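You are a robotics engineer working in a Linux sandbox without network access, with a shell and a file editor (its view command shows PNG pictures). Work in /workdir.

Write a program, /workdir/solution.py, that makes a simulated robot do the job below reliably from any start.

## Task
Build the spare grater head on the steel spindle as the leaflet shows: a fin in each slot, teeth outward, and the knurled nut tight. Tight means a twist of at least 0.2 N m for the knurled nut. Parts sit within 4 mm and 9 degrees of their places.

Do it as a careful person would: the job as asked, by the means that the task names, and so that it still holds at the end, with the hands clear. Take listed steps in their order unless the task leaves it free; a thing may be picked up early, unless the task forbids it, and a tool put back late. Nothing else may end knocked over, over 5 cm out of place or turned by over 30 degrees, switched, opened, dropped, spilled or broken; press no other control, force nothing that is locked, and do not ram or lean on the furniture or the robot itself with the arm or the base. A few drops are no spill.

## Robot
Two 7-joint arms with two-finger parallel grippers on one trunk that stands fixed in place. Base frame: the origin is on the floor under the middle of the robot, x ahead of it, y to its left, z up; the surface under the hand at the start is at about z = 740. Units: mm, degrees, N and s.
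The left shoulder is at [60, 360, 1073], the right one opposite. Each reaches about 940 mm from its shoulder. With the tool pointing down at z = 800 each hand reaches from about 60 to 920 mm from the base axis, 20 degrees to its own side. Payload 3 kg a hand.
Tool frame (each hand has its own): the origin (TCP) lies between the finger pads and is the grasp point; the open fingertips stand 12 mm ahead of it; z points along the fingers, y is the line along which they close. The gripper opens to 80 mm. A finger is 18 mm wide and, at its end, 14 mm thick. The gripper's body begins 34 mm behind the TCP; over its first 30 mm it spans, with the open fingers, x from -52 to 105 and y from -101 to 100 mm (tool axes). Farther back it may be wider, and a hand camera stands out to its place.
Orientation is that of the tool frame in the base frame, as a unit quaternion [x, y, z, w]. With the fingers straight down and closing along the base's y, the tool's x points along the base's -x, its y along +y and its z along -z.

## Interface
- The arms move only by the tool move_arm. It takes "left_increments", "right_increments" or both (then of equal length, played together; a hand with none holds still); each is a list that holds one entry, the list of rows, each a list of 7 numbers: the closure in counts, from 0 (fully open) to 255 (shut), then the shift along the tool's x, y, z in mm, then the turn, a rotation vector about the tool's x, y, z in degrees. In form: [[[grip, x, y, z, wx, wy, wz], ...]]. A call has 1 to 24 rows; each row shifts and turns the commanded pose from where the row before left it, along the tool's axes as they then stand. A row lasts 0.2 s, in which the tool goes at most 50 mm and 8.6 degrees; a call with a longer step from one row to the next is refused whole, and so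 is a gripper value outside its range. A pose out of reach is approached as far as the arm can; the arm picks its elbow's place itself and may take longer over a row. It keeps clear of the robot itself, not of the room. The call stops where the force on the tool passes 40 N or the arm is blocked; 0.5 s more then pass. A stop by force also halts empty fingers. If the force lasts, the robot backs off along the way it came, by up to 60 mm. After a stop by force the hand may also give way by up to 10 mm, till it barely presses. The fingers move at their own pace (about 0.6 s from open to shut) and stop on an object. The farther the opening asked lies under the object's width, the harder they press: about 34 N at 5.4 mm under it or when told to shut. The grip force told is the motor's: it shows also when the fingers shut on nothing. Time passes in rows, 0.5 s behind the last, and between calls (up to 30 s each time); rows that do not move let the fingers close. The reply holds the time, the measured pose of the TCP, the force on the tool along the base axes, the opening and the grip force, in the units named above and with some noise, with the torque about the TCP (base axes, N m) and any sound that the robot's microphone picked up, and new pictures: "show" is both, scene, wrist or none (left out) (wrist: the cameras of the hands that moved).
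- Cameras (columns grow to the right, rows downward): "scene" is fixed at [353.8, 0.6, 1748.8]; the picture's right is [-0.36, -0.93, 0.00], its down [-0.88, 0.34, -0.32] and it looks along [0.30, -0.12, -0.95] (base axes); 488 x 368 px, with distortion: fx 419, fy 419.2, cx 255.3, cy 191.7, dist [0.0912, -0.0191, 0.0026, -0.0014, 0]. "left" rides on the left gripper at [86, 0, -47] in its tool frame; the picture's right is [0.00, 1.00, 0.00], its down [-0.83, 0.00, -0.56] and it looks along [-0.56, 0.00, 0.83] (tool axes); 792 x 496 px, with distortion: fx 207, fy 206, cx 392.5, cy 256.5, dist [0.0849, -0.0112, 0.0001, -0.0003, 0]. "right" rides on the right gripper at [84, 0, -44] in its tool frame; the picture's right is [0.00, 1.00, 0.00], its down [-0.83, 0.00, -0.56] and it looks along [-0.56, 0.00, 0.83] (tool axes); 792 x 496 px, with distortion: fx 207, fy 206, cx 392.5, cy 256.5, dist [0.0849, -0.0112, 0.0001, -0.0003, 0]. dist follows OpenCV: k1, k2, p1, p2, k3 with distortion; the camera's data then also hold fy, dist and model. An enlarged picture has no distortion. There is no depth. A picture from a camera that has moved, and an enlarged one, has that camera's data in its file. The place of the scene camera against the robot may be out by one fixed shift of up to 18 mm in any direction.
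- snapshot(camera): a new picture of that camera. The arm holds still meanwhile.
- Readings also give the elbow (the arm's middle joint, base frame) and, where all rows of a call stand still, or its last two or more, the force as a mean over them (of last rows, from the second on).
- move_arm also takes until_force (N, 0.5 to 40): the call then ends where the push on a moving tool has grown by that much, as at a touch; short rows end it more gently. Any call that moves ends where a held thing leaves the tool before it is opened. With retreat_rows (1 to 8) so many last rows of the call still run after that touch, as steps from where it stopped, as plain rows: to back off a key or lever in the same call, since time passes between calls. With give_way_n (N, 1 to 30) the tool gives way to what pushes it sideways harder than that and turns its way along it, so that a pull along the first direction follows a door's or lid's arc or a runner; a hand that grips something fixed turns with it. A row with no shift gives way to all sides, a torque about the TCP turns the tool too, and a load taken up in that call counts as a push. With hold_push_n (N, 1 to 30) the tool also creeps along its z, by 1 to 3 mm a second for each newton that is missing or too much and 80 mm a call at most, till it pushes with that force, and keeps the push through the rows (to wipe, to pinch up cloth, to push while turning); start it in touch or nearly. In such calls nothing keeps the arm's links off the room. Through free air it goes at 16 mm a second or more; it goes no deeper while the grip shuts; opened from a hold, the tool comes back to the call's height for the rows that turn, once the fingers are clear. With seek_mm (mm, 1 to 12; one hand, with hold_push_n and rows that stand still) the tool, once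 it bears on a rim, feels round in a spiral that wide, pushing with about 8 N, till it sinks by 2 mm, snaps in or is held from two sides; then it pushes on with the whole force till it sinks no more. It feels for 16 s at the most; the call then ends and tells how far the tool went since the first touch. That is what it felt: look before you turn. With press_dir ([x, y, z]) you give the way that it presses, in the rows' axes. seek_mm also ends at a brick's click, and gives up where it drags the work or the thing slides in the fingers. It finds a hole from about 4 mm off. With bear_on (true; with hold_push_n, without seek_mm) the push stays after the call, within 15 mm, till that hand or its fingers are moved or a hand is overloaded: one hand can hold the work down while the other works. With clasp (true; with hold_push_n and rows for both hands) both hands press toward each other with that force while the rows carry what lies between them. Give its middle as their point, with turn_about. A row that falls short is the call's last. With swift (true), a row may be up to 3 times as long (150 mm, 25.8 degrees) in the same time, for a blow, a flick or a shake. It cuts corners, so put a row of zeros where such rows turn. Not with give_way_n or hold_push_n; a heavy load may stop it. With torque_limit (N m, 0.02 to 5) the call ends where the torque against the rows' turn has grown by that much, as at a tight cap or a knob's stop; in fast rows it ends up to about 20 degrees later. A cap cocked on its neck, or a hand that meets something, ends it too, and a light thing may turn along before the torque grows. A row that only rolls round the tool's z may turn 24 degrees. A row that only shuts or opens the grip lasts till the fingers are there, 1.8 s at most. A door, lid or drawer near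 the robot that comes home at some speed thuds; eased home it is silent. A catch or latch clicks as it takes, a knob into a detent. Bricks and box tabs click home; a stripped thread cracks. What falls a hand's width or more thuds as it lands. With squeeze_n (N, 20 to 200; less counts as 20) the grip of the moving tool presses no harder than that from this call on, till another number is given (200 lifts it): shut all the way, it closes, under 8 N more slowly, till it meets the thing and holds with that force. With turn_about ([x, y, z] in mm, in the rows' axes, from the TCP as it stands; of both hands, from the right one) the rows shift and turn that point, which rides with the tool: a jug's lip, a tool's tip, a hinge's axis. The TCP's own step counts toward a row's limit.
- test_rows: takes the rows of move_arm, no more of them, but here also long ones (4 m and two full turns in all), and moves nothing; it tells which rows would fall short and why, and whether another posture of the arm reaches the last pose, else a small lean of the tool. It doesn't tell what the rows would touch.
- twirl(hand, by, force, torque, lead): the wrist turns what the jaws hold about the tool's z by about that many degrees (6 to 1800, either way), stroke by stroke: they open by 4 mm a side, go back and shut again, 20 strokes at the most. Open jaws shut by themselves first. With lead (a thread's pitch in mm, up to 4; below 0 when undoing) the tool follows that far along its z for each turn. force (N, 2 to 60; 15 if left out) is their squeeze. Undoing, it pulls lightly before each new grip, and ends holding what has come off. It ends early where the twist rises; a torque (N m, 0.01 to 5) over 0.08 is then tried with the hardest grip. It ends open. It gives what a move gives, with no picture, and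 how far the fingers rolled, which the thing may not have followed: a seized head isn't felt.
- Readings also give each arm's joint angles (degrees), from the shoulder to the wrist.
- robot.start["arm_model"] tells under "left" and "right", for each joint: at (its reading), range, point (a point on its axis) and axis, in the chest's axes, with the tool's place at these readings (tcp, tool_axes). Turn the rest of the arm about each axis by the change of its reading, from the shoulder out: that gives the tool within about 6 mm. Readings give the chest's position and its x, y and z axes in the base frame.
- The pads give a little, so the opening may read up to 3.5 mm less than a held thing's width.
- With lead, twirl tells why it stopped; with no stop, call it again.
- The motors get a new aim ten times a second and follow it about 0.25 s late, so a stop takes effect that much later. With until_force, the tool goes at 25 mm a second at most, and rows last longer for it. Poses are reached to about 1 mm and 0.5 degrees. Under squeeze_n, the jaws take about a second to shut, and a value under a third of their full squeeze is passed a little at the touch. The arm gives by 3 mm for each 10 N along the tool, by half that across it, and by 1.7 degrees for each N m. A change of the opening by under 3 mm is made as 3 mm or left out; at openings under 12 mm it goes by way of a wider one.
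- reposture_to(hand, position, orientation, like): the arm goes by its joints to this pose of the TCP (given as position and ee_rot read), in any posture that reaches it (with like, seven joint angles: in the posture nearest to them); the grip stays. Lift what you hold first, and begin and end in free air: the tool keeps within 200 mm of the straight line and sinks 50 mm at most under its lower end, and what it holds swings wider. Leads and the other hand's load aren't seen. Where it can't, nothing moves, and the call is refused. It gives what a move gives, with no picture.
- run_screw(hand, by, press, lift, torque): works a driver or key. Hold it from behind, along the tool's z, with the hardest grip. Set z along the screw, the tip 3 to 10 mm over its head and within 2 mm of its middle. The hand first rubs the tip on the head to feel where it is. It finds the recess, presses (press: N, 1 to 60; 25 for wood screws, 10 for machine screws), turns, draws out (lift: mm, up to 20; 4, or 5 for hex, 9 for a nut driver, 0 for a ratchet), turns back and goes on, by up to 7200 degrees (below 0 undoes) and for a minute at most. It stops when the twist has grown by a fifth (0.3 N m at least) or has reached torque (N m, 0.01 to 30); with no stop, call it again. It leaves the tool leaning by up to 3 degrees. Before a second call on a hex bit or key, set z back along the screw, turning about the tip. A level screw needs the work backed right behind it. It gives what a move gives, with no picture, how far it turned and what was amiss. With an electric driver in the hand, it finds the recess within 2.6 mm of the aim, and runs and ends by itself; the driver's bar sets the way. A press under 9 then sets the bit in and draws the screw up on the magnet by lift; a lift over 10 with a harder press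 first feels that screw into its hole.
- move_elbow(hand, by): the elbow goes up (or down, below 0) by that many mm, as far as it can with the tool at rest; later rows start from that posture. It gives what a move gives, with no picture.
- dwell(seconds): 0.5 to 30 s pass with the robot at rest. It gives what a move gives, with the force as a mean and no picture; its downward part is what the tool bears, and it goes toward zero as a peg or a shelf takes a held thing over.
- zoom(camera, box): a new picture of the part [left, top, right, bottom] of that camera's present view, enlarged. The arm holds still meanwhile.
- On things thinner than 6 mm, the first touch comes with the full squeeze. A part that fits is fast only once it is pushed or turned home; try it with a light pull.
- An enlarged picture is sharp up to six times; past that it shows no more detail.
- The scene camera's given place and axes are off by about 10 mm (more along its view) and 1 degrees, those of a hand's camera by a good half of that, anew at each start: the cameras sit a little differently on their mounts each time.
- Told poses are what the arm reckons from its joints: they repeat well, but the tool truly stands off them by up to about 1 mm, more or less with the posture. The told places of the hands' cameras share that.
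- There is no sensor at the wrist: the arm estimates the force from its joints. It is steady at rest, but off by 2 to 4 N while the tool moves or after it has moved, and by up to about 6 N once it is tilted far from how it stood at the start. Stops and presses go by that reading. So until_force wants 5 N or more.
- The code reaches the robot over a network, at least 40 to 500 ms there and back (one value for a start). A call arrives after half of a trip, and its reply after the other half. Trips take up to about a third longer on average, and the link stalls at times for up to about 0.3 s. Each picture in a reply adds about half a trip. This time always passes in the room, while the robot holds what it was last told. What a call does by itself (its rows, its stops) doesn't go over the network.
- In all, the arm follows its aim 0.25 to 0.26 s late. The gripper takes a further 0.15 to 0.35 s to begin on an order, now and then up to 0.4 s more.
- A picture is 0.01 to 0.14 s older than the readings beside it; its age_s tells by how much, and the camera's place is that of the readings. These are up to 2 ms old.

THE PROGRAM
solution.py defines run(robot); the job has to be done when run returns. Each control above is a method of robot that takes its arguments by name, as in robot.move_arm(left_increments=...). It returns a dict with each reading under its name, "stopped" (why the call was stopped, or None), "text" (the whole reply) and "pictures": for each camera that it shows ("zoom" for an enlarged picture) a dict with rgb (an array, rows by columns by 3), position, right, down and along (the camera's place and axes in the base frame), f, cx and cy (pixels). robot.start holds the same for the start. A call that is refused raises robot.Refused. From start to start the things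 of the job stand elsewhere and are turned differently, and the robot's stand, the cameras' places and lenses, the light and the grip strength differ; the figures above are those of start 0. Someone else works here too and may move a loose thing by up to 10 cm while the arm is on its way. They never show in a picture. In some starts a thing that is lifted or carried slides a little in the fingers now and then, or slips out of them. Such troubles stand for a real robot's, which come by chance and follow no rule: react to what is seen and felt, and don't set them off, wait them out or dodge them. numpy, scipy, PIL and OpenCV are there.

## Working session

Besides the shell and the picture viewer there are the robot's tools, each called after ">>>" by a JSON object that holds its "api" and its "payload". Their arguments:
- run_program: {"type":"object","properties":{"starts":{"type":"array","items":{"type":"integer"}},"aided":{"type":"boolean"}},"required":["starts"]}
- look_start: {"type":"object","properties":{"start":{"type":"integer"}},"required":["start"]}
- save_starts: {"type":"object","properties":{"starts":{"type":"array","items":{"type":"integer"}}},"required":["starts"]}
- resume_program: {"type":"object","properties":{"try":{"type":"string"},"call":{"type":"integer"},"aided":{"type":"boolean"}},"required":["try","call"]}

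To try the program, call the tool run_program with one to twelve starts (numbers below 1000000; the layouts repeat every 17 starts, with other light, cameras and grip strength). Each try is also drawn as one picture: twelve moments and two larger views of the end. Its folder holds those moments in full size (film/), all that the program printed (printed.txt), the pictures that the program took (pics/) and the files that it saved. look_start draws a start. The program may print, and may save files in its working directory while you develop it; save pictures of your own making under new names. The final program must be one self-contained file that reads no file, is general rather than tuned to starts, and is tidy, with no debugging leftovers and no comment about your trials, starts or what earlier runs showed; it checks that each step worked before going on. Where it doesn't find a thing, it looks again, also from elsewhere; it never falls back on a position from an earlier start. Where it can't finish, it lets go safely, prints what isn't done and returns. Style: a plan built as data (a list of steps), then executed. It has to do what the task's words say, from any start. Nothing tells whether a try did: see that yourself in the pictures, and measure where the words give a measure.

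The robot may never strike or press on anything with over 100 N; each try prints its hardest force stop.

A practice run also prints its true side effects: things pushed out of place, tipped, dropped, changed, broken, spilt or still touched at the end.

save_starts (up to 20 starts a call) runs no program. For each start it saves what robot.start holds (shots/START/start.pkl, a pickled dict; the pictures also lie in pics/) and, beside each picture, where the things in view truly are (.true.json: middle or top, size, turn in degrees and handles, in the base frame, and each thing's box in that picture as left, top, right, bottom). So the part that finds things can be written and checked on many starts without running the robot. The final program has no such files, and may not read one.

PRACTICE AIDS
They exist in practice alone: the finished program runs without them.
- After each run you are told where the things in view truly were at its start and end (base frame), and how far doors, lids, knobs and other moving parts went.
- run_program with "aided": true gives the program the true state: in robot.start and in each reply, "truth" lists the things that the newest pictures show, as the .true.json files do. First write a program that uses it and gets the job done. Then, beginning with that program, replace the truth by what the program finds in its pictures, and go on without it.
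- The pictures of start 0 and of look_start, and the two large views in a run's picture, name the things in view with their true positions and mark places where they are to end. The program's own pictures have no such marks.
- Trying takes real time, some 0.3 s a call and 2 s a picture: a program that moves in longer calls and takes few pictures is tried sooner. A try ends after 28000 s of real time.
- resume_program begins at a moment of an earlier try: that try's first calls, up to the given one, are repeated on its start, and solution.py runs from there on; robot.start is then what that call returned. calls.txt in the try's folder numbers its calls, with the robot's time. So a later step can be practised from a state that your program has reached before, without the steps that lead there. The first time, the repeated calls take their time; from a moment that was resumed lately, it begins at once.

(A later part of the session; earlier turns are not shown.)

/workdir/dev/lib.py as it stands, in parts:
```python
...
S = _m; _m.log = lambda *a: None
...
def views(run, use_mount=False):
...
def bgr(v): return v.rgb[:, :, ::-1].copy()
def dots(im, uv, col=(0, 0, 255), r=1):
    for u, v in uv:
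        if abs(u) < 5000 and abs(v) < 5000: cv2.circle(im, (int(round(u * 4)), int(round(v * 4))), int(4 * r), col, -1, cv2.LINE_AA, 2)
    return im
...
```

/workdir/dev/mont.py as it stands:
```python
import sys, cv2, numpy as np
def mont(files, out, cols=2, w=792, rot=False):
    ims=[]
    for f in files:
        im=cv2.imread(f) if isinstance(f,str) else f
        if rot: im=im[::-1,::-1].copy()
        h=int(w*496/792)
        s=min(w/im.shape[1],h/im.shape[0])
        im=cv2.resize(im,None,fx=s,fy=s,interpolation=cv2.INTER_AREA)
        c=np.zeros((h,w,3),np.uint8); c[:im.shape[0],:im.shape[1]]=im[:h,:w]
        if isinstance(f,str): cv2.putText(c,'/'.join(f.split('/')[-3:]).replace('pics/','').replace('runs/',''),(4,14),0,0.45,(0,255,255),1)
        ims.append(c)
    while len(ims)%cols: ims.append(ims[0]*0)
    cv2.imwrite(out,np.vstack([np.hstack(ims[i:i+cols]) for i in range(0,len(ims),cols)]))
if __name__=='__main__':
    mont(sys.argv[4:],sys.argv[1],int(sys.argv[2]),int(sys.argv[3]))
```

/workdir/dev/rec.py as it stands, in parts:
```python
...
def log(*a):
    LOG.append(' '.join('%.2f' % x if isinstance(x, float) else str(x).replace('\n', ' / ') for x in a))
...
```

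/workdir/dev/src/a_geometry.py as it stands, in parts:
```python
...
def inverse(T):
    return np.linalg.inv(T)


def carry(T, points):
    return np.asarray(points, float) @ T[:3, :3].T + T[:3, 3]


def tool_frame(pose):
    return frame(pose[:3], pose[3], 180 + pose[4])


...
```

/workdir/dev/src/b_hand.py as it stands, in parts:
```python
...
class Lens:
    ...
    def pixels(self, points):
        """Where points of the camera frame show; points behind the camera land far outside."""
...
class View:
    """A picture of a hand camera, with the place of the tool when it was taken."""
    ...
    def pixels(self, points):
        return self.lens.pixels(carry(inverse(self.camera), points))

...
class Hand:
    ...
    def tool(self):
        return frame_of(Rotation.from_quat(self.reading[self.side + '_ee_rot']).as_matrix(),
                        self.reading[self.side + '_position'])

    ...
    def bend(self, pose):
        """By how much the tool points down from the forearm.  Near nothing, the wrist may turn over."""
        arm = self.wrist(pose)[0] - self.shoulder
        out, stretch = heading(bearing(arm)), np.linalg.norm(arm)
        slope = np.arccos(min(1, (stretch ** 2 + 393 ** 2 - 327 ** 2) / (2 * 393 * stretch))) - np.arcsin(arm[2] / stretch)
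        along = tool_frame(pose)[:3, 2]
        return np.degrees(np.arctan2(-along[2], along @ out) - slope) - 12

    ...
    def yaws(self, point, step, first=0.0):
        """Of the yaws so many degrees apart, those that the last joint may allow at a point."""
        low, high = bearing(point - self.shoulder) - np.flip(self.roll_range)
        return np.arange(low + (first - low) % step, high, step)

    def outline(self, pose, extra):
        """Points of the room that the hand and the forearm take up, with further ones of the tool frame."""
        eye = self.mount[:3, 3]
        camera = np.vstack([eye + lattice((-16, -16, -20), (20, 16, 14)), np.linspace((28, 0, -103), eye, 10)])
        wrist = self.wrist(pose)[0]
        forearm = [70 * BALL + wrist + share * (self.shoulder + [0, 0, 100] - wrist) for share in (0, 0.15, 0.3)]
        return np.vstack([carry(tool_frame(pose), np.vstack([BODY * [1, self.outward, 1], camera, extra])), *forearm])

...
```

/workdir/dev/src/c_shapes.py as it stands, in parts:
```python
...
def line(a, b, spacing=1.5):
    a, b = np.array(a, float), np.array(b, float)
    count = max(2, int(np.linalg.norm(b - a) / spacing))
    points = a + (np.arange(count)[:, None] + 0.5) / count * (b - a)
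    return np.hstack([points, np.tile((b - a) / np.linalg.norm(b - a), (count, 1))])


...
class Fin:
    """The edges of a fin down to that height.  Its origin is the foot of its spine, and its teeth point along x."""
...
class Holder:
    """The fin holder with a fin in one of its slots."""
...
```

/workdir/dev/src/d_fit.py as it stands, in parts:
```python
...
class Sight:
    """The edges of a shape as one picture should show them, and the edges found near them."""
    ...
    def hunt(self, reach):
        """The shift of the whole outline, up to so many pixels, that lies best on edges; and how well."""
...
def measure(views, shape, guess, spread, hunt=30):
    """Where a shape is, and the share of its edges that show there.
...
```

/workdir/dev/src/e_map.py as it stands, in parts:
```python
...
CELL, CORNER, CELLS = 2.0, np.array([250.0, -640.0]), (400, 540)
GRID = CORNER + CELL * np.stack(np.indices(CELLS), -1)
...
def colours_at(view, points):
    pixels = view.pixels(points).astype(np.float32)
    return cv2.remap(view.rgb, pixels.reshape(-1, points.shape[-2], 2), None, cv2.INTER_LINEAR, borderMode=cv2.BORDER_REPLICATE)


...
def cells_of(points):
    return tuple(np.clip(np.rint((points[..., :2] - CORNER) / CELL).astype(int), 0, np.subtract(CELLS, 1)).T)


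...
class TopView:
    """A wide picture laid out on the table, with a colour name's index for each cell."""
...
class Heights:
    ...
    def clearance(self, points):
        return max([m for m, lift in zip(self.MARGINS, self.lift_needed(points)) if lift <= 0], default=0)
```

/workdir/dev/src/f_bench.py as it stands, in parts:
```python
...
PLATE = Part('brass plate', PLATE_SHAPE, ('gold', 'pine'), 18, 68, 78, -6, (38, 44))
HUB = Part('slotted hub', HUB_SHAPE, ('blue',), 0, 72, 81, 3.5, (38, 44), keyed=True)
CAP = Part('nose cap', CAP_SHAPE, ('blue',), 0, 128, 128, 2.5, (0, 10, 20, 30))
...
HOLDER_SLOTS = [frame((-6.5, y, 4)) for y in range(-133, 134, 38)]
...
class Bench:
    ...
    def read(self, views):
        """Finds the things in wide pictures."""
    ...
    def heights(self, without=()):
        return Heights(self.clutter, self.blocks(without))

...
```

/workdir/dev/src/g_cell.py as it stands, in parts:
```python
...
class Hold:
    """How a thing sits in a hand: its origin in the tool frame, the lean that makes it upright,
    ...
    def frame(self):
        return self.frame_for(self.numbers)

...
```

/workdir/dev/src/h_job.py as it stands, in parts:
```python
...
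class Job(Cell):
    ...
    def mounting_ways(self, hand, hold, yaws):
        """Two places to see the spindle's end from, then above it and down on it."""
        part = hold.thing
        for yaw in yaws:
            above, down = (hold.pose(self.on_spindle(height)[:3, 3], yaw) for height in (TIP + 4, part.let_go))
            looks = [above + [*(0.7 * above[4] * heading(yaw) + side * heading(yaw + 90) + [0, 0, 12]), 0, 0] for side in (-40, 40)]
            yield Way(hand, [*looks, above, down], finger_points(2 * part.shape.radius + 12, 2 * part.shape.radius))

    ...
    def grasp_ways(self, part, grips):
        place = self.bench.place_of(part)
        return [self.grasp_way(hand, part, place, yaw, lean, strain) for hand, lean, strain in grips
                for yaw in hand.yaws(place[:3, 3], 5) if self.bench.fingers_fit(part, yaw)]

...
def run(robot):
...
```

```bash
cd /workdir; export OMP_NUM_THREADS=1; cat >> dev/lib.py <<'E'
class FakeRobot:
    Refused = RuntimeError
    def __init__(s, st): s.start = pickle.load(open(f'/workdir/shots/{st % 17}/start.pkl', 'rb'))
    def test_rows(s, **k): return {'text': 'every row is in reach'}
def offline(run, which=-1):
    """A Job with the bench as a recorded survey shows it."""
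    st = int(run.split('start')[-1]); V, H, _ = views(run, True)
    job = S.Job(FakeRobot(st)); job.park = lambda h: None
    for h in job.hands:
        if h.side in H: h.mount = H[h.side].mount
    sv = [v for v in V if v.tag == 'survey']; n = len(sv) // 4; which %= n
    job.bench.read(sv[4 * which:4 * which + 4])
    return job, V
def hmap(h, lo=740, hi=1000):
    return cv2.applyColorMap(np.clip((h[::-1, ::-1] - lo) / (hi - lo) * 255, 0, 255).astype(np.uint8), cv2.COLORMAP_TURBO)
E
cat > dev/t22.py <<'E'
from lib import *
job,V=offline('runs/028_start17')
b=job.bench; b.places[CAP]=frame((844.6,-70,740.5))
H=b.heights([CAP])
print(np.round(b.clutter[cells_of(np.array([(x,-70,0) for x in range(860,1000,10)]))]-740))
ways=job.grasp_ways(CAP,list(product(job.hands,range(-40,41,5),[0])))
res=[]
for w in ways:
    pts=np.vstack([w.hand.outline(p,w.fingers) for p in w.poses]); need=H.widened[cells_of(pts)][:,0]-pts[:,2]; i=need.argmax()
    res.append((need.max(),w.strain,w.hand.side,w.poses[-1],pts[i],carry(inverse(tool_frame(w.poses[-1])),pts[i])))
res=[r for r in res if r[1]<1.03]
for r in sorted(res,key=lambda r:r[0])[:25]: print('%.1f %.2f'%r[:2],*r[2:])
cv2.imwrite('tmp/m.png',cv2.resize(hmap(H.widened[...,0]),None,fx=2,fy=2))
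job,V=offline('runs/028_start21'); b=job.bench; b.mounted=[PLATE]; del b.places[PLATE]; del b.places[HUB]
hand=job.hands[0]; hold=Hold(HUB,np.array([-9.05,0,15.34,38.23,94.54]),None); H=b.heights(['spindle'])
for w in job.mounting_ways(hand,hold,hand.yaws(np.array([685,-45,0]),15,-94.54)):
    pts=np.vstack([w.hand.outline(p,w.fingers) for p in w.poses]); need=H.widened[cells_of(pts)][:,0]-pts[:,2]; i=need.argmax()
    print(w.poses[-1],'%.2f'%w.strain,job.clearance(w,H),pts[i],[round(hand.bend(p)) for p in w.poses])
E
python3 dev/t22.py
```

```text
[  0.   0.   0.  14.  32.  50.  67.  84. 102. 120. 137. 154. 172. 190.]
-2.5 0.99 right [843.31 -70.11 756.4    5.   -15.  ] [837.88 -50.01 743.  ] [ 7.  20.5 12. ]
-2.5 0.99 right [843.33 -70.22 756.4   10.   -15.  ] [836.17 -50.67 743.  ] [ 7.  20.5 12. ]
-2.5 0.99 right [843.35 -70.33 756.4   15.   -15.  ] [834.51 -51.48 743.  ] [ 7.  20.5 12. ]
-2.5 1.01 right [843.74 -70.08 756.03   5.   -10.  ] [837.16 -50.07 743.  ] [ 7.  20.5 12. ]
-2.5 1.01 right [843.74 -70.15 756.03  10.   -10.  ] [835.45 -50.8  743.  ] [ 7.  20.5 12. ]
-2.5 1.01 right [843.76 -70.22 756.03  15.   -10.  ] [833.81 -51.67 743.  ] [ 7.  20.5 12. ]
-1.1 0.99 right [843.38 -70.44 756.4   20.   -15.  ] [ 868.18 -105.58  749.07] [ -9.  -41.5  10. ]
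0.1 0.98 right [842.9  -70.15 756.67   5.   -20.  ] [732.09 -81.43 752.37] [106.12  -1.58 -34.05]
0.1 0.97 right [842.92 -70.3  756.67  10.   -20.  ] [732.13 -83.31 752.37] [106.12   6.42 -34.05]
0.1 0.97 right [842.95 -70.44 756.67  15.   -20.  ] [731.64 -85.33 752.37] [106.12  14.42 -34.05]
0.2 0.97 right [842.99 -70.58 756.67  20.   -20.  ] [ 867.22 -105.93  747.79] [ -7.  -41.5  12. ]
1.4 1.01 right [843.2  -69.02 756.67 -35.   -20.  ] [873.06 -39.26 746.59] [-3.5 41.5 12. ]
1.4 0.97 right [843.05 -70.72 756.67  25.   -20.  ] [ 867.29 -105.21  746.59] [ -3.5 -41.5  12. ]
3.3 1.01 right [843.78 -70.3  756.03  20.   -10.  ] [ 895.33 -160.08  793.68] [ -24. -102.  -34.]
4.7 0.96 right [842.61 -70.72 756.83  20.   -25.  ] [ 739.25 -110.02  742.84] [106.12  -1.58 -34.05]
4.7 0.96 right [842.68 -70.89 756.83  25.   -25.  ] [ 739.76 -111.8   742.84] [106.12   6.42 -34.05]
4.8 0.96 right [842.52 -70.37 756.83 190.    25.  ] [740.12 -47.8  893.7 ] [ -30.  -40. -165.]
4.9 1.02 right [843.61 -69.17 756.4  -40.   -15.  ] [877.84 -43.72 746.62] [-7.  41.5 12. ]
4.9 1.02 right [843.54 -69.26 756.4  -35.   -15.  ] [875.43 -40.92 746.62] [-7.  41.5 12. ]
6.2 0.96 right [842.77 -71.06 756.83  30.   -25.  ] [ 900.16 -155.7   797.79] [ -24. -102.  -34.]
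8.5 0.99 right [843.43 -70.55 756.4   25.   -15.  ] [ 899.57 -156.91  795.46] [ -24. -102.  -34.]
9.0 0.99 right [842.77 -68.94 756.83 150.    25.  ] [735.98 -41.93 889.47] [ -40.   30. -165.]
9.0 0.99 right [842.68 -69.11 756.83 155.    25.  ] [738.18 -42.44 889.47] [ -40.   20. -165.]
9.0 0.98 right [842.61 -69.28 756.83 160.    25.  ] [739.6  -42.43 889.47] [ -40.   10. -165.]
9.0 0.97 right [842.49 -69.82 756.83 175.    25.  ] [737.79 -50.62 889.47] [ -40.  -10. -165.]
[684.43 -46.34 838.65 -79.54  38.23] 0.87 16 [687.11 -60.85 870.31] [41, 50, 42, 35]
[685.02 -46.15 838.65 -64.54  38.23] 0.93 16 [695.75 -50.43 875.26] [59, 69, 60, 53]
[685.55 -45.81 838.65 -49.54  38.23] 0.98 16 [697.01 -47.17 875.26] [77, 89, 77, 70]
[685.96 -45.35 838.65 -34.54  38.23] 1.03 0 [697.39 -43.69 875.26] [93, 108, 92, 86]
[686.25 -44.8  838.65 -19.54  38.23] 1.07 0 [696.85 -40.24 875.26] [113, 114, 113, 105]
[686.38 -44.19 838.65  -4.54  38.23] 1.10 0 [695.44 -37.04 875.26] [119, 118, 118, 112]
[686.34 -43.57 838.65  10.46  38.23] 1.11 0 [700.85 -40.89 870.31] [121, 120, 120, 114]
[686.15 -42.98 838.65  25.46  38.23] 1.11 0 [690.43 -32.25 875.26] [122, 122, 121, 115]
[685.81 -42.45 838.65  40.46  38.23] 1.11 0 [687.17 -30.99 875.26] [121, 121, 120, 114]
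[685.35 -42.04 838.65  55.46  38.23] 1.10 0 [683.69 -30.61 875.26] [119, 120, 118, 112]
[684.8  -41.75 838.65  70.46  38.23] 1.07 0 [680.24 -31.15 875.26] [115, 117, 115, 108]
[684.19 -41.62 838.65  85.46  38.23] 1.04 0 [677.04 -32.56 875.26] [109, 96, 95, 89]
[683.57 -41.66 838.65 100.46  38.23] 0.99 16 [680.89 -27.15 870.31] [94, 80, 80, 73]
[682.98 -41.85 838.65 115.46  38.23] 0.94 16 [672.25 -37.57 875.26] [73, 63, 63, 56]
[682.45 -42.19 838.65 130.46  38.23] 0.88 16 [573.07 -71.12 862.03] [54, 44, 45, 38]
[682.04 -42.65 838.65 145.46  38.23] 0.86 16 [670.61 -44.31 875.26] [36, 26, 28, 21]
[681.75 -43.2  838.65 160.46  38.23] 0.96 16 [671.15 -47.76 875.26] [20, 11, 14, 7]
[681.62 -43.81 838.65 175.46  38.23] 1.03 0 [672.56 -50.96 875.26] [7, 0, 3, -4]
[681.66 -44.43 838.65 190.46  38.23] 1.07 0 [667.15 -47.11 870.31] [-2, -6, -3, -11]
[681.85 -45.02 838.65 205.46  38.23] 1.09 0 [677.57 -55.75 875.26] [-7, -7, -6, -14]
[682.19 -45.55 838.65 220.46  38.23] 1.08 0 [680.83 -57.01 875.26] [-7, -3, -4, -12]
[682.65 -45.96 838.65 235.46  38.23] 1.22 0 [570.86 -28.47 862.03] [-2, 5, 2, -6]
```

View /workdir/tmp/m.png

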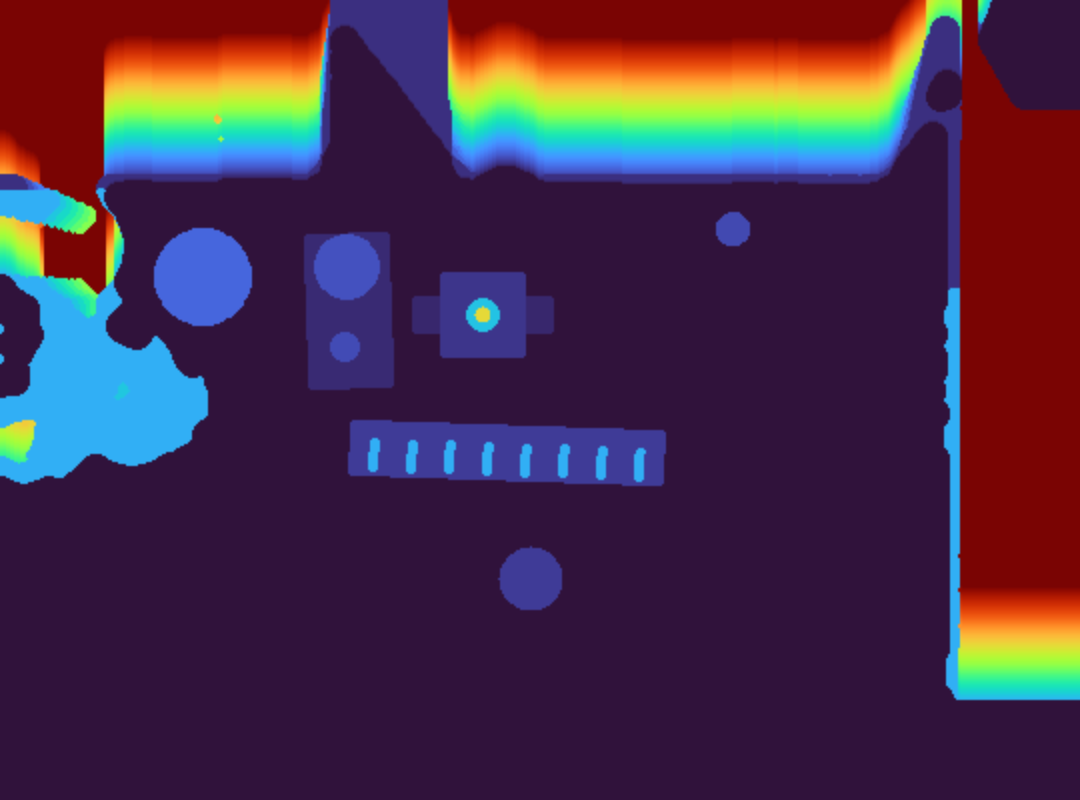

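```bash
cd /workdir; grep -l 'left the tool' runs/*/log.txt runs/*/printed.txt runs/*/calls.txt 2>/dev/null; for f in $(grep -l 'left the tool' runs/*/log.txt); do echo $f; grep -B3 'left the tool' $f | cut -c1-150; done; for d in runs/*; do if [ -f $d/log.txt ]; then echo -n "$(basename $d):$(grep -c '^shut' $d/log.txt) "; fi; done; echo; head -5 runs/028_start23/calls.txt; ls runs/028_start23
```

```text
runs/017_start0/log.txt
runs/018_start0/log.txt
runs/018_start9/log.txt
runs/021_start16/log.txt
runs/028_start22/log.txt
runs/028_start23/log.txt
runs/017_start0/printed.txt
runs/017_start0/log.txt
found slotted hub [469.2  -90.41 740.32] 4.89 0.92
shut 55.10 34.10 [  -8.27    0.     15.99   38.03 -190.05]
chose the spindle right [731.71 -45.07 839.14 190.17  38.03] clear 16 of 2 strain 0.78
!! call 130 stopped in row 1 (right hand): the held thing left the tool; the commanded pose is now the measured one {} 0.0, 1.0]] / stopped in row 1 (
TROUBLE put on the slotted hub: the right arm was held up (stopped in row 1 (right hand): the held thing left the tool; the commanded pose is now the 
runs/018_start0/log.txt
at left [816.32   2.3  846.17 -10.   -20.  ] [25.2, 61.9, 1.3, 60.3, -10.2, 38.9, 22.5] 107.10
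found nose cap [816.75   2.56 741.08] -0.00 0.96
shut 40.00 33.80 [  4.44   0.    16.61 -20.02  10.06]
!! call 78 stopped in row 2 (left hand): the held thing left the tool; the commanded pose is now the measured one {} 0]] / stopped in row 2 (left hand
runs/018_start9/log.txt
found slotted hub [ 563.57 -212.08  740.08] 20.18 0.93
shut 55.20 31.70 [  -9.12    0.     15.24   38.   -104.91]
chose the spindle right [783.19 -45.92 837.47 194.96  38.  ] clear 16 of 1 strain 0.85
!! call 174 stopped in row 4 (right hand): the held thing left the tool; the commanded pose is now the measured one {} .0002, 0.0, 1.0]] / stopped in 
--
   settle [-0.3   0.01  0.35]
   settle [-0.1   0.41 -0.25]
shut 0.80 32.60 [-21.68   0.    41.6   -0.11 180.05]
!! call 576 stopped in row 14 (right hand): the held thing left the tool; the commanded pose is now the measured one {} 001, 1.0]] / heard: thud / sto
runs/021_start16/log.txt
   settle [-0.11  0.04 -0.11]
touch 30 [642.4 -89.8 769.1] [2.0, 0.0, 0.3]
  shut pressed [642.4 -89.8 769. ] [0.9, 0.9, 5.9]
!! call 94 stopped in row 1 (right hand): the held thing left the tool; the commanded pose is now the measured one {} 001, 1.0]] / stopped in row 1 (r
runs/028_start22/log.txt
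   settle [ 0.46 -0.04 -0.24]
   settle [-0.64  0.06  0.16]
shut 1.20 43.50 [ -21.55    0.     40.64    0.   -179.59] [531.8  46.4 785.8] 580.10
!! call 470 stopped in row 4 (right hand): the held thing left the tool; the commanded pose is now the measured one {} 01, 0.0001, 1.0]] / heard: thud
runs/028_start23/log.txt
   settle [0.33 0.39 0.61]
   settle [0.23 0.09 0.21]
shut 1.00 27.90 [-21.69   0.    41.5    0.23 179.75] [ 541.7 -191.   786.7] 262.10
!! call 186 stopped in row 5 (right hand): the held thing left the tool; the commanded pose is now the measured one {} 1, -0.0001, 1.0]] / heard: thud
014_start1:1 015_start0:10 015_start1:14 016_start1:0 017_start0:8 017_start13:0 017_start9:1 018_start0:3 018_start13:1 018_start7:13 018_start9:14 019_start16:8 019_start7:8 020_start16:0 021_start16:0 022_start12:15 022_start13:13 022_start14:13 022_start15:13 022_start16:12 022_start3:6 023_start16:0 023_start3:2 024_start16:9 024_start3:9 025_start20:13 025_start33:14 026_start16:0 027_start7:0 028_start17:0 028_start19:13 028_start21:2 028_start22:11 028_start23:5 028_start25:14 
1 1.4 s move_arm
2 3.1 s move_arm
3 4.7 s move_arm
4 4.9 s zoom
5 6.4 s move_arm
calls.txt
film
film.png
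log.txt
pics
printed.txt
rec.pkl
solution.py
```

```bash
cd /workdir; export OMP_NUM_THREADS=1; cat dev/ed.py; cat > dev/t23.py <<'E'
from lib import *
ims=[]
for run in ('026_start16','027_start7'):
    job,V=offline('runs/'+run); b=job.bench
    tops=[TopView(v,740) for v in V if v.tag=='survey']
    sl=(slice(70,260),slice(170,400))
    for v,t in zip([v for v in V if v.tag=='survey'],tops):
        rgb=colours_at(v,np.dstack([GRID,np.full(CELLS,750)]).reshape(-1,3).reshape(400,540,3).reshape(-1,3)[None].reshape(400,540,3)) if 0 else None
        px=v.pixels(np.dstack([GRID,np.full(CELLS,750)]).reshape(-1,3)).reshape(400,540,2).astype(np.float32)
        rgb=cv2.remap(v.rgb,px,None,1)[...,::-1]*t.seen[...,None]
        ims.append(np.ascontiguousarray(rgb[sl][::-1,::-1]))
    for t in tops:
        pal=np.array([(0,60,0),(255,0,0),(0,200,255),(0,0,255),(80,140,200),(30,50,100),(255,255,255)],np.uint8)
        im=pal[t.colour]; im[(t.colour==0)&t.busy]=(255,0,255); im*=t.seen[...,None]
        ims.append(np.ascontiguousarray(im[sl][::-1,::-1]))
mont(ims,'tmp/m.png',4,460)
E
python3 dev/t23.py
```

```text
def sub(p,a,b,n=1):
    s=open('/workdir/dev/src/'+p).read(); assert s.count(a)==n,(p,a,s.count(a)); open('/workdir/dev/src/'+p,'w').write(s.replace(a,b))
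def between(p,a,z,b):
    s=open('/workdir/dev/src/'+p).read(); assert s.count(a)==1,(p,a,s.count(a)); i=s.index(a); j=s.index(z,i) if z else len(s)
    open('/workdir/dev/src/'+p,'w').write(s[:i]+b+s[j:])
```

View /workdir/tmp/m.png

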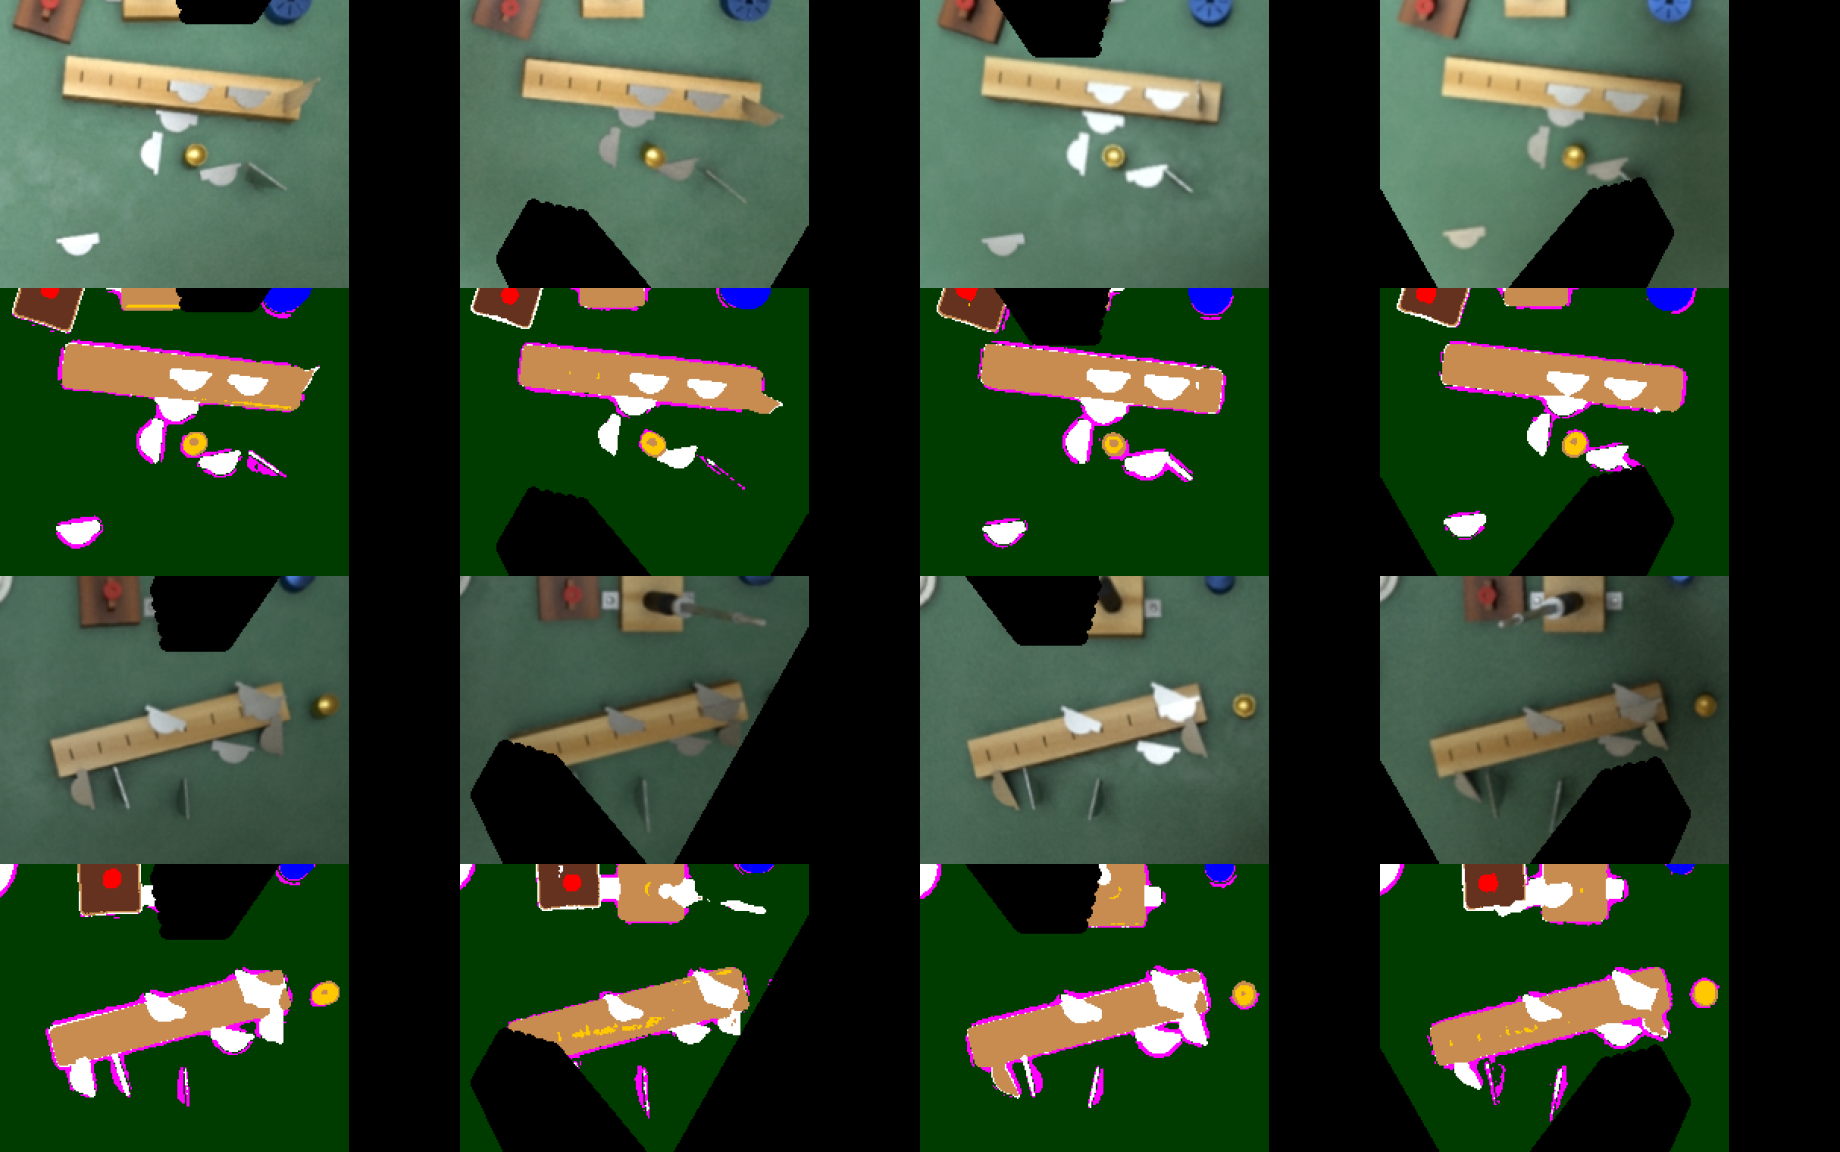

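```bash
cd /workdir; export OMP_NUM_THREADS=1; cat > dev/t24.py <<'E'
from lib import *
import time
FIN_MIDDLE=np.array([12.9,0,28])
def lying(point,yaw,pitch,roll):
    return frame(point,yaw,90+pitch)@frame(yaw=90+roll)@frame(-FIN_MIDDLE)
LIES=[(face+roll,pitch,height) for face in (0,180) for roll,pitch,height in ((0,0,0.8),(0,0,14.8),(90,0,13),(0,20,8),(0,-20,8),(30,0,8),(-30,0,8))]
def recognise_fin(views,point):
    shape=Fin(0); rated=[]
    for (roll,pitch,height),yaw in product(LIES,range(0,360,8)):
        guess=lying(point+[0,0,height],yaw,pitch,roll)
        rated.append((sum(Sight(v,shape,inverse(v.camera)@guess).hunt(REACH)[1] for v in views),guess))
    rated.sort(key=lambda e:-e[0])
    res=[]
    for s,g in rated[:10]:
        p,sh=measure(views,shape,g@frame(FIN_MIDDLE),[8,8,8,8,8,8],REACH) if 0 else measure(views,shape,g,[8,8,8,8,8,8],REACH)
        res.append((sh,s,p))
    return max(res,key=lambda e:e[0])
REACH=30
def small(v,k):
    rgb=cv2.resize(v.rgb,None,fx=k,fy=k,interpolation=cv2.INTER_AREA); C=v.tool@v.hand.told_mount; L=v.lens
    w=View(v.hand,dict(rgb=rgb,position=C[:3,3],right=C[:3,0],down=C[:3,1],along=C[:3,2],f=L.focal[0]*k,fy=L.focal[1]*k,cx=(L.centre[0]+.5)*k-.5,cy=(L.centre[1]+.5)*k-.5)); w.rec=v.rec; return w
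ims=[]
for run in ('026_start16','027_start7'):
    V,H,T=views('runs/'+run,True); vs=[v for v in V if v.tag=='look at']
    fins=[np.array(eval(l[4:l.index(']')+1])) for l in open('runs/019_start%s/log.txt'%run.split('start')[1]) if l.startswith('FIN')]
    for i in range(0,len(vs),2):
        vv=[small(v,float(sys.argv[1])) for v in vs[i:i+2]]; t0=time.time()
        sh,s,p=recognise_fin(vv,vs[i].rec['guess']); c=carry(p,FIN_MIDDLE)
        print(run,i//2,'share %.2f hunt %.2f'%(sh,s),c,'err',c-min(fins,key=lambda f:np.linalg.norm(f-c)),'tilt %.0f'%np.degrees(np.arccos(abs(p[2,1]))),'px/mm %.1f'%(vv[0].lens.focal[0]/165),'%.1fs'%(time.time()-t0),flush=True)
        v=vs[i]; ims.append(dots(bgr(v),Sight(v,Fin(0),inverse(v.camera)@p).pixels,r=1.5))
mont(ims,'tmp/m.png',4,450)
E
python3 dev/t24.py 0.5
```

```text
026_start16 0 share 1.00 hunt 1.54 [444.98  53.95 742.21] err [ 0.98 -1.05  1.21] tilt 3 px/mm 1.5 4.6s
026_start16 1 share 0.99 hunt 1.19 [569.85 -43.53 741.74] err [ 0.85 -0.53  0.74] tilt 3 px/mm 1.4 4.5s
026_start16 2 share 0.90 hunt 0.98 [ 537.67 -139.04  740.86] err [ 1.67 -0.04 -0.14] tilt 2 px/mm 2.0 5.2s
026_start16 3 share 0.97 hunt 1.36 [642.79 -90.37 754.76] err [ 0.79 -0.37 -0.24] tilt 3 px/mm 1.4 4.9s
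026_start16 4 share 0.76 hunt 0.94 [ 530.4  -180.14  754.36] err [-0.6   0.86  1.36] tilt 84 px/mm 1.4 4.2s
026_start16 5 share 0.91 hunt 1.25 [ 634.88 -166.31  755.98] err [ 0.88 -0.31  0.98] tilt 3 px/mm 1.5 4.3s
026_start16 6 share 0.94 hunt 1.22 [610.25 -77.23 740.92] err [ 1.25 -0.23 -0.08] tilt 3 px/mm 1.5 4.2s
026_start16 7 share 0.59 hunt 0.96 [ 624.23 -205.48  752.42] err [ -1.77   6.52 -19.58] tilt 13 px/mm 1.5 4.5s
027_start7 0 share 0.99 hunt 1.17 [485.57  52.03 747.05] err [-1.43  0.03  0.05] tilt 21 px/mm 1.4 5.2s
027_start7 1 share 0.83 hunt 1.08 [488.27   3.02 752.61] err [-1.73 -0.98 -0.39] tilt 89 px/mm 1.5 4.8s
027_start7 2 share 0.89 hunt 1.09 [ 536.68 -152.3   740.03] err [-1.32 -0.3  -0.97] tilt 2 px/mm 2.0 4.7s
027_start7 3 share 0.77 hunt 1.25 [473.64 -80.77 754.3 ] err [-0.36 -2.77  1.3 ] tilt 86 px/mm 1.5 5.3s
027_start7 4 share 0.95 hunt 1.18 [574.25 -53.22 752.02] err [-0.75 -0.22 -2.98] tilt 5 px/mm 1.5 4.5s
027_start7 5 share 0.98 hunt 1.40 [ 555.1  -199.48  747.1 ] err [-0.9  -0.48 -0.9 ] tilt 25 px/mm 2.0 4.3s
027_start7 6 share 0.68 hunt 0.84 [ 589.4  -185.87  755.5 ] err [-1.6   0.13 -0.5 ] tilt 3 px/mm 1.5 4.6s
027_start7 7 share 0.55 hunt 0.72 [ 604.37 -170.3   753.97] err [-1.63 -1.3  -1.03] tilt 3 px/mm 2.0 4.4s
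```

View /workdir/tmp/m.png

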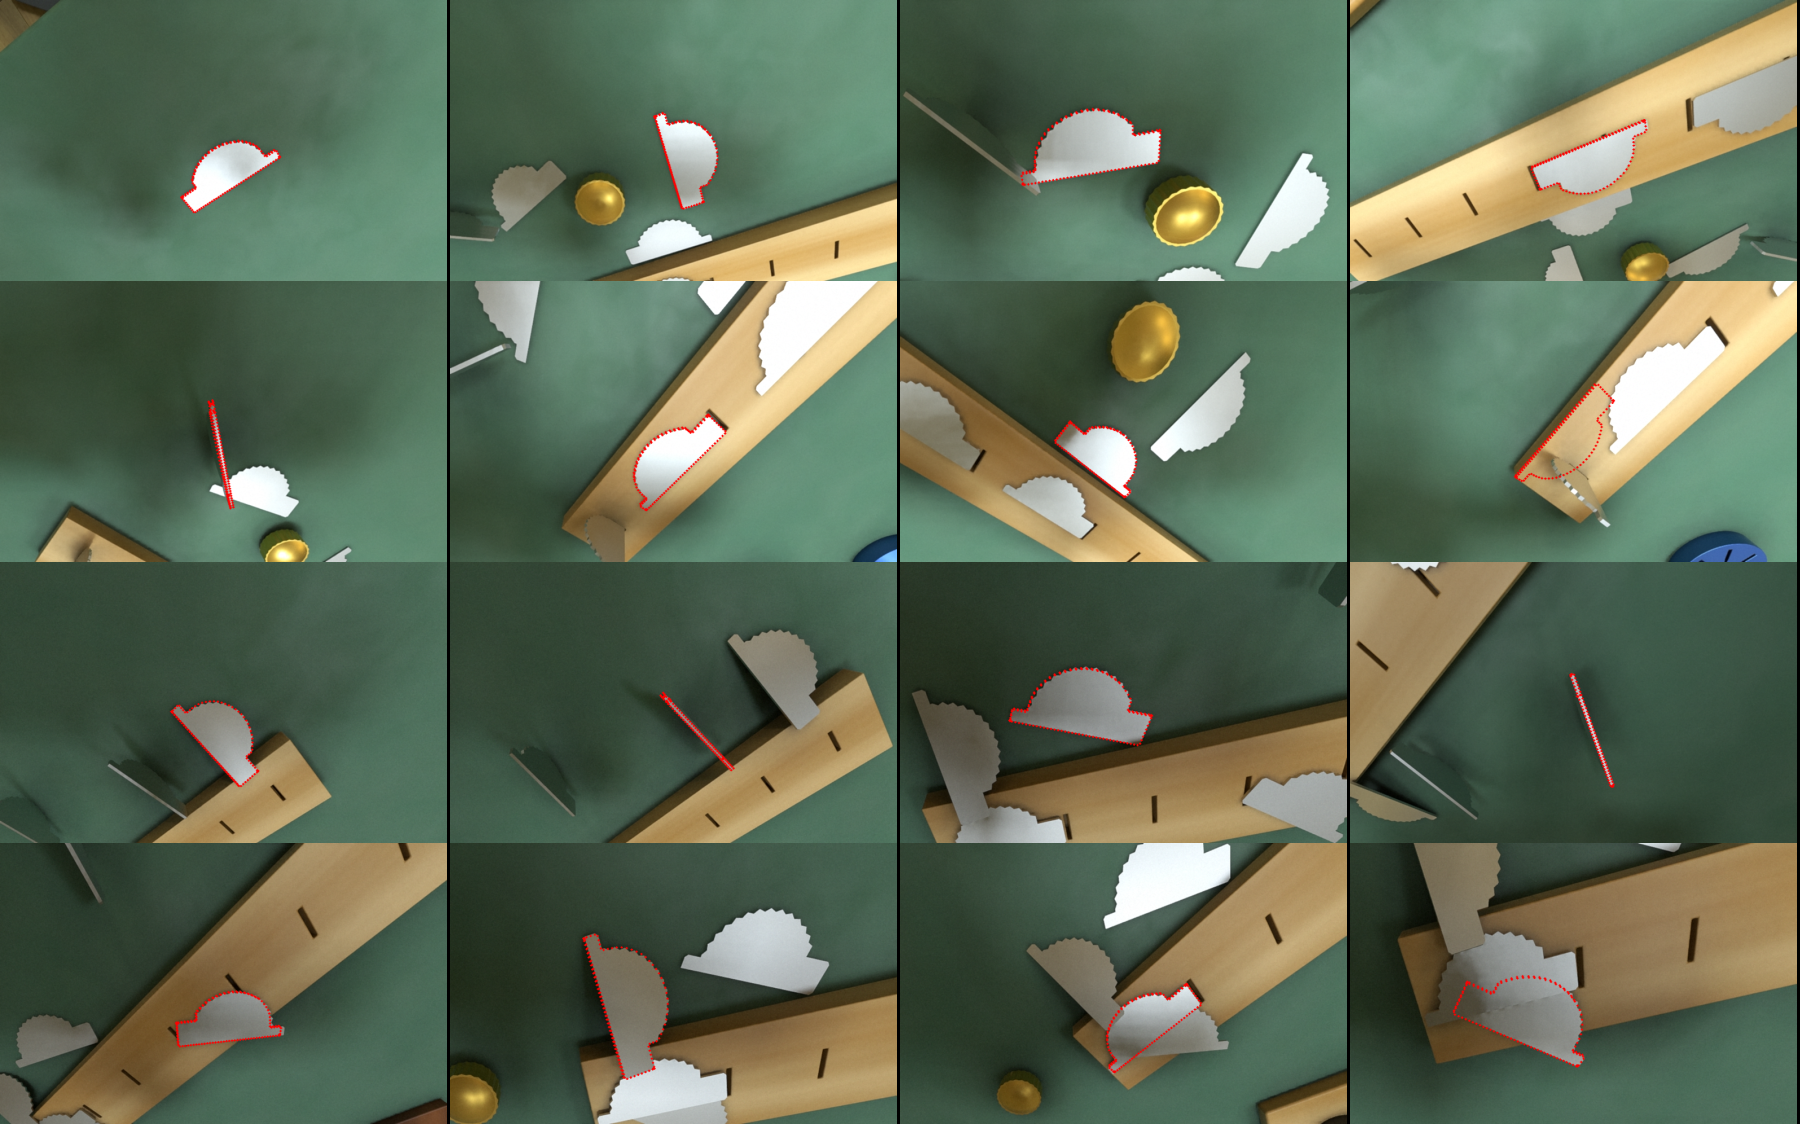

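```bash
cd /workdir; grep -h '^fin ' runs/028_start2[23]/log.txt | cut -c1-120; grep -h -B0 -A14 '== screw' runs/02[25]_*/log.txt | grep '^down' | cut -c1-100; cat runs/021_start16/log.txt | grep -v settle | tail -32 | cut -c1-160; cp -r dev/src /workdir/dev/src_028
```

```text
fin 7 [549.14  -9.21 741.05] -177.33 0.96 [-0.01 -0.03  0.03] 0.96
fin 0 [549.49  -9.73 741.27] -177.15 0.84 [0.05 0.   0.1 ] 0.89
fin 6 [549.06  -9.52 740.92] -177.35 0.97 [-0.15  0.01  0.1 ] 0.99
fin 5 [549.15  -9.98 740.74] -177.36 0.95 [-0.1   0.01  0.12] 0.99
fin 4 [548.98  -9.72 740.52] -177.35 0.91 [-0.31  0.01  0.08] 1.00
fin 3 [549.12 -10.34 740.77] -177.35 0.95 [-0.16 -0.    0.09] 1.00
fin 2 [549.09 -10.19 740.73] -177.35 0.93 [-0.29 -0.01  0.13] 0.97
fin 2 [549.39 -14.42 740.63] -177.35 0.65 [ 0.01 -0.01  0.  ] 0.00
fin 2 [549.32 -14.59 740.71] -177.34 0.65 [-0.01 -0.03  0.  ] 0.00
fin 7 [558.25 -58.2  740.99] 179.34 0.94 [-0.09 -0.04  0.11] 0.96
fin 7 [558.47 -58.83 740.77] 179.35 0.68 [-0.01  0.32  0.  ] 0.17
fin 7 [558.56 -58.88 740.45] 179.37 0.66 [-0.01  0.18  0.  ] 0.17
down [ 0.  0. -0.] [-0.22  0.21] 154.31 False [-2.0, 0.0, 3.1]
down [ 0.  0. -0.] [0.05 0.01] 154.31 False [0.4, -1.1, 6.0]
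  peaks walnut [0.67]
  peaks white [0.94, 0.63, 0.41]
  peaks gold [0.68, 0.31, 0.24]
  peaks blue [0.96, 0.59, 0.38]
  peaks blue [0.92, 0.59, 0.45]
  peaks red [0.86]
  peaks gold [0.83, 0.38, 0.37]
survey {'holder': [650.0, -82.0, 740.0, 174.0], 'stand': [784.0, -44.0, 740.0, -0.0], 'rest': [796.0, 82.0, 740.0, -14.0], 'drain disc': [820.0, 238.0, 740.0, -
at left [444  55 900   0   0] [5.5, 7.8, 32.5, 139.0, -7.5, 34.7, 44.1] 392.50
elbow 77.08 54.42
at left [444.  55. 781. -82.   0.] [13.3, 26.4, 21.1, 136.6, -26.9, 20.8, -24.1] 399.40
touch 0 [443.5  55.1 752.4] [-0.5, 1.4, 0.5]
  shut pressed [444.5  55.  752.3] [-1.0, 3.7, 8.0]
  shut 24.90 17.20 [444.5  54.3 752.4] [-1.1, 0.3, 9.0]
  lifted None 24.90 ([444.0, 55.0, 767.0], -172.0, 90, [767.0, 768.0])
elbow 55.52 55.55
elbow 54.92 54.81
at left [569 -43 900   0   0] [24.6, 30.1, 15.3, 103.7, -10.4, 48.0, 44.8] 431.30
elbow 64.53 39.50
at left [569. -43. 781. -97.   0.] [24.5, 43.1, 14.6, 102.6, -17.3, 36.3, -47.7] 441.00
touch 0 [570.1 -43.6 753.7] [-0.2, 0.2, -0.7]
  shut pressed [570.1 -43.6 752.9] [-1.3, 1.4, 8.0]
  shut 54.20 0.20 [571.1 -43.5 753.2] [-0.7, 2.8, 7.9]
  lifted None 53.90 ([570.0, -43.0, 741.0], 85.0, 90, [740.0, 741.0])
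at right [642 -90 900   0   0] [9.4, 29.0, 16.9, 105.9, -11.5, 47.0, 32.3] 473.20
elbow -62.94 -31.32
at right [641.99 -90.06 796.89  84.    30.  ] [28.1, 48.1, 3.6, 86.6, -28.6, 67.4, -36.9] 482.70
touch 30 [642.4 -89.8 769.1] [2.0, 0.0, 0.3]
  shut pressed [642.4 -89.8 769. ] [0.9, 0.9, 5.9]
!! call 94 stopped in row 1 (right hand): the held thing left the tool; the commanded pose is now the measured one {} 001, 1.0]] / stopped in row 1 (right hand)
CRASH Traceback (most recent call last): /   File "solution.py", line 1363, in run /     try: _run(Spy(robot)) /          ~~~~^^^^^^^^^^^^ /   File "solution.py
cpu 9.48
```

```bash
cd /workdir; export OMP_NUM_THREADS=1; cat > dev/t25.py <<'E'
from lib import *
ims=[]
for run,idx in (('028_start23',(0,1,2,3)),('028_start22',(12,13,14,15))):
    V,H,T=views('runs/'+run,True); vs=[v for v in V if v.tag=='find fin']
    vv=[vs[idx[0]],vs[idx[1]]]; fin=vv[0].rec['fin']
    holder,share=measure(vv,Holder(HOLDER_SLOTS[fin]),vv[0].rec['guess'],[4,4,0.7,0,0,1.5],hunt=50)
    for v in (vs[i] for i in idx[1:]):
        a,b=np.meshgrid(np.arange(-30,30,0.1),np.arange(-45,45,0.1),indexing='ij')
        P=carry(holder,np.dstack([a,b+HOLDER_SLOTS[fin][1,3],np.full(a.shape,14)]).reshape(-1,3))
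        im=cv2.remap(bgr(v),v.pixels(P).reshape(600,900,2).astype(np.float32),None,1)
        for x in (-6.5,6.5): cv2.line(im,(0,int((x+30)*10)),(899,int((x+30)*10)),(0,0,255),1)
        for y in (-38,0,38): cv2.line(im,(int((y+45)*10),0),(int((y+45)*10),200),(0,0,255),1)
        ims.append(im)
mont(ims,'tmp/m.png',3,600)
E
python3 dev/t25.py
```

```text
(no output)
```

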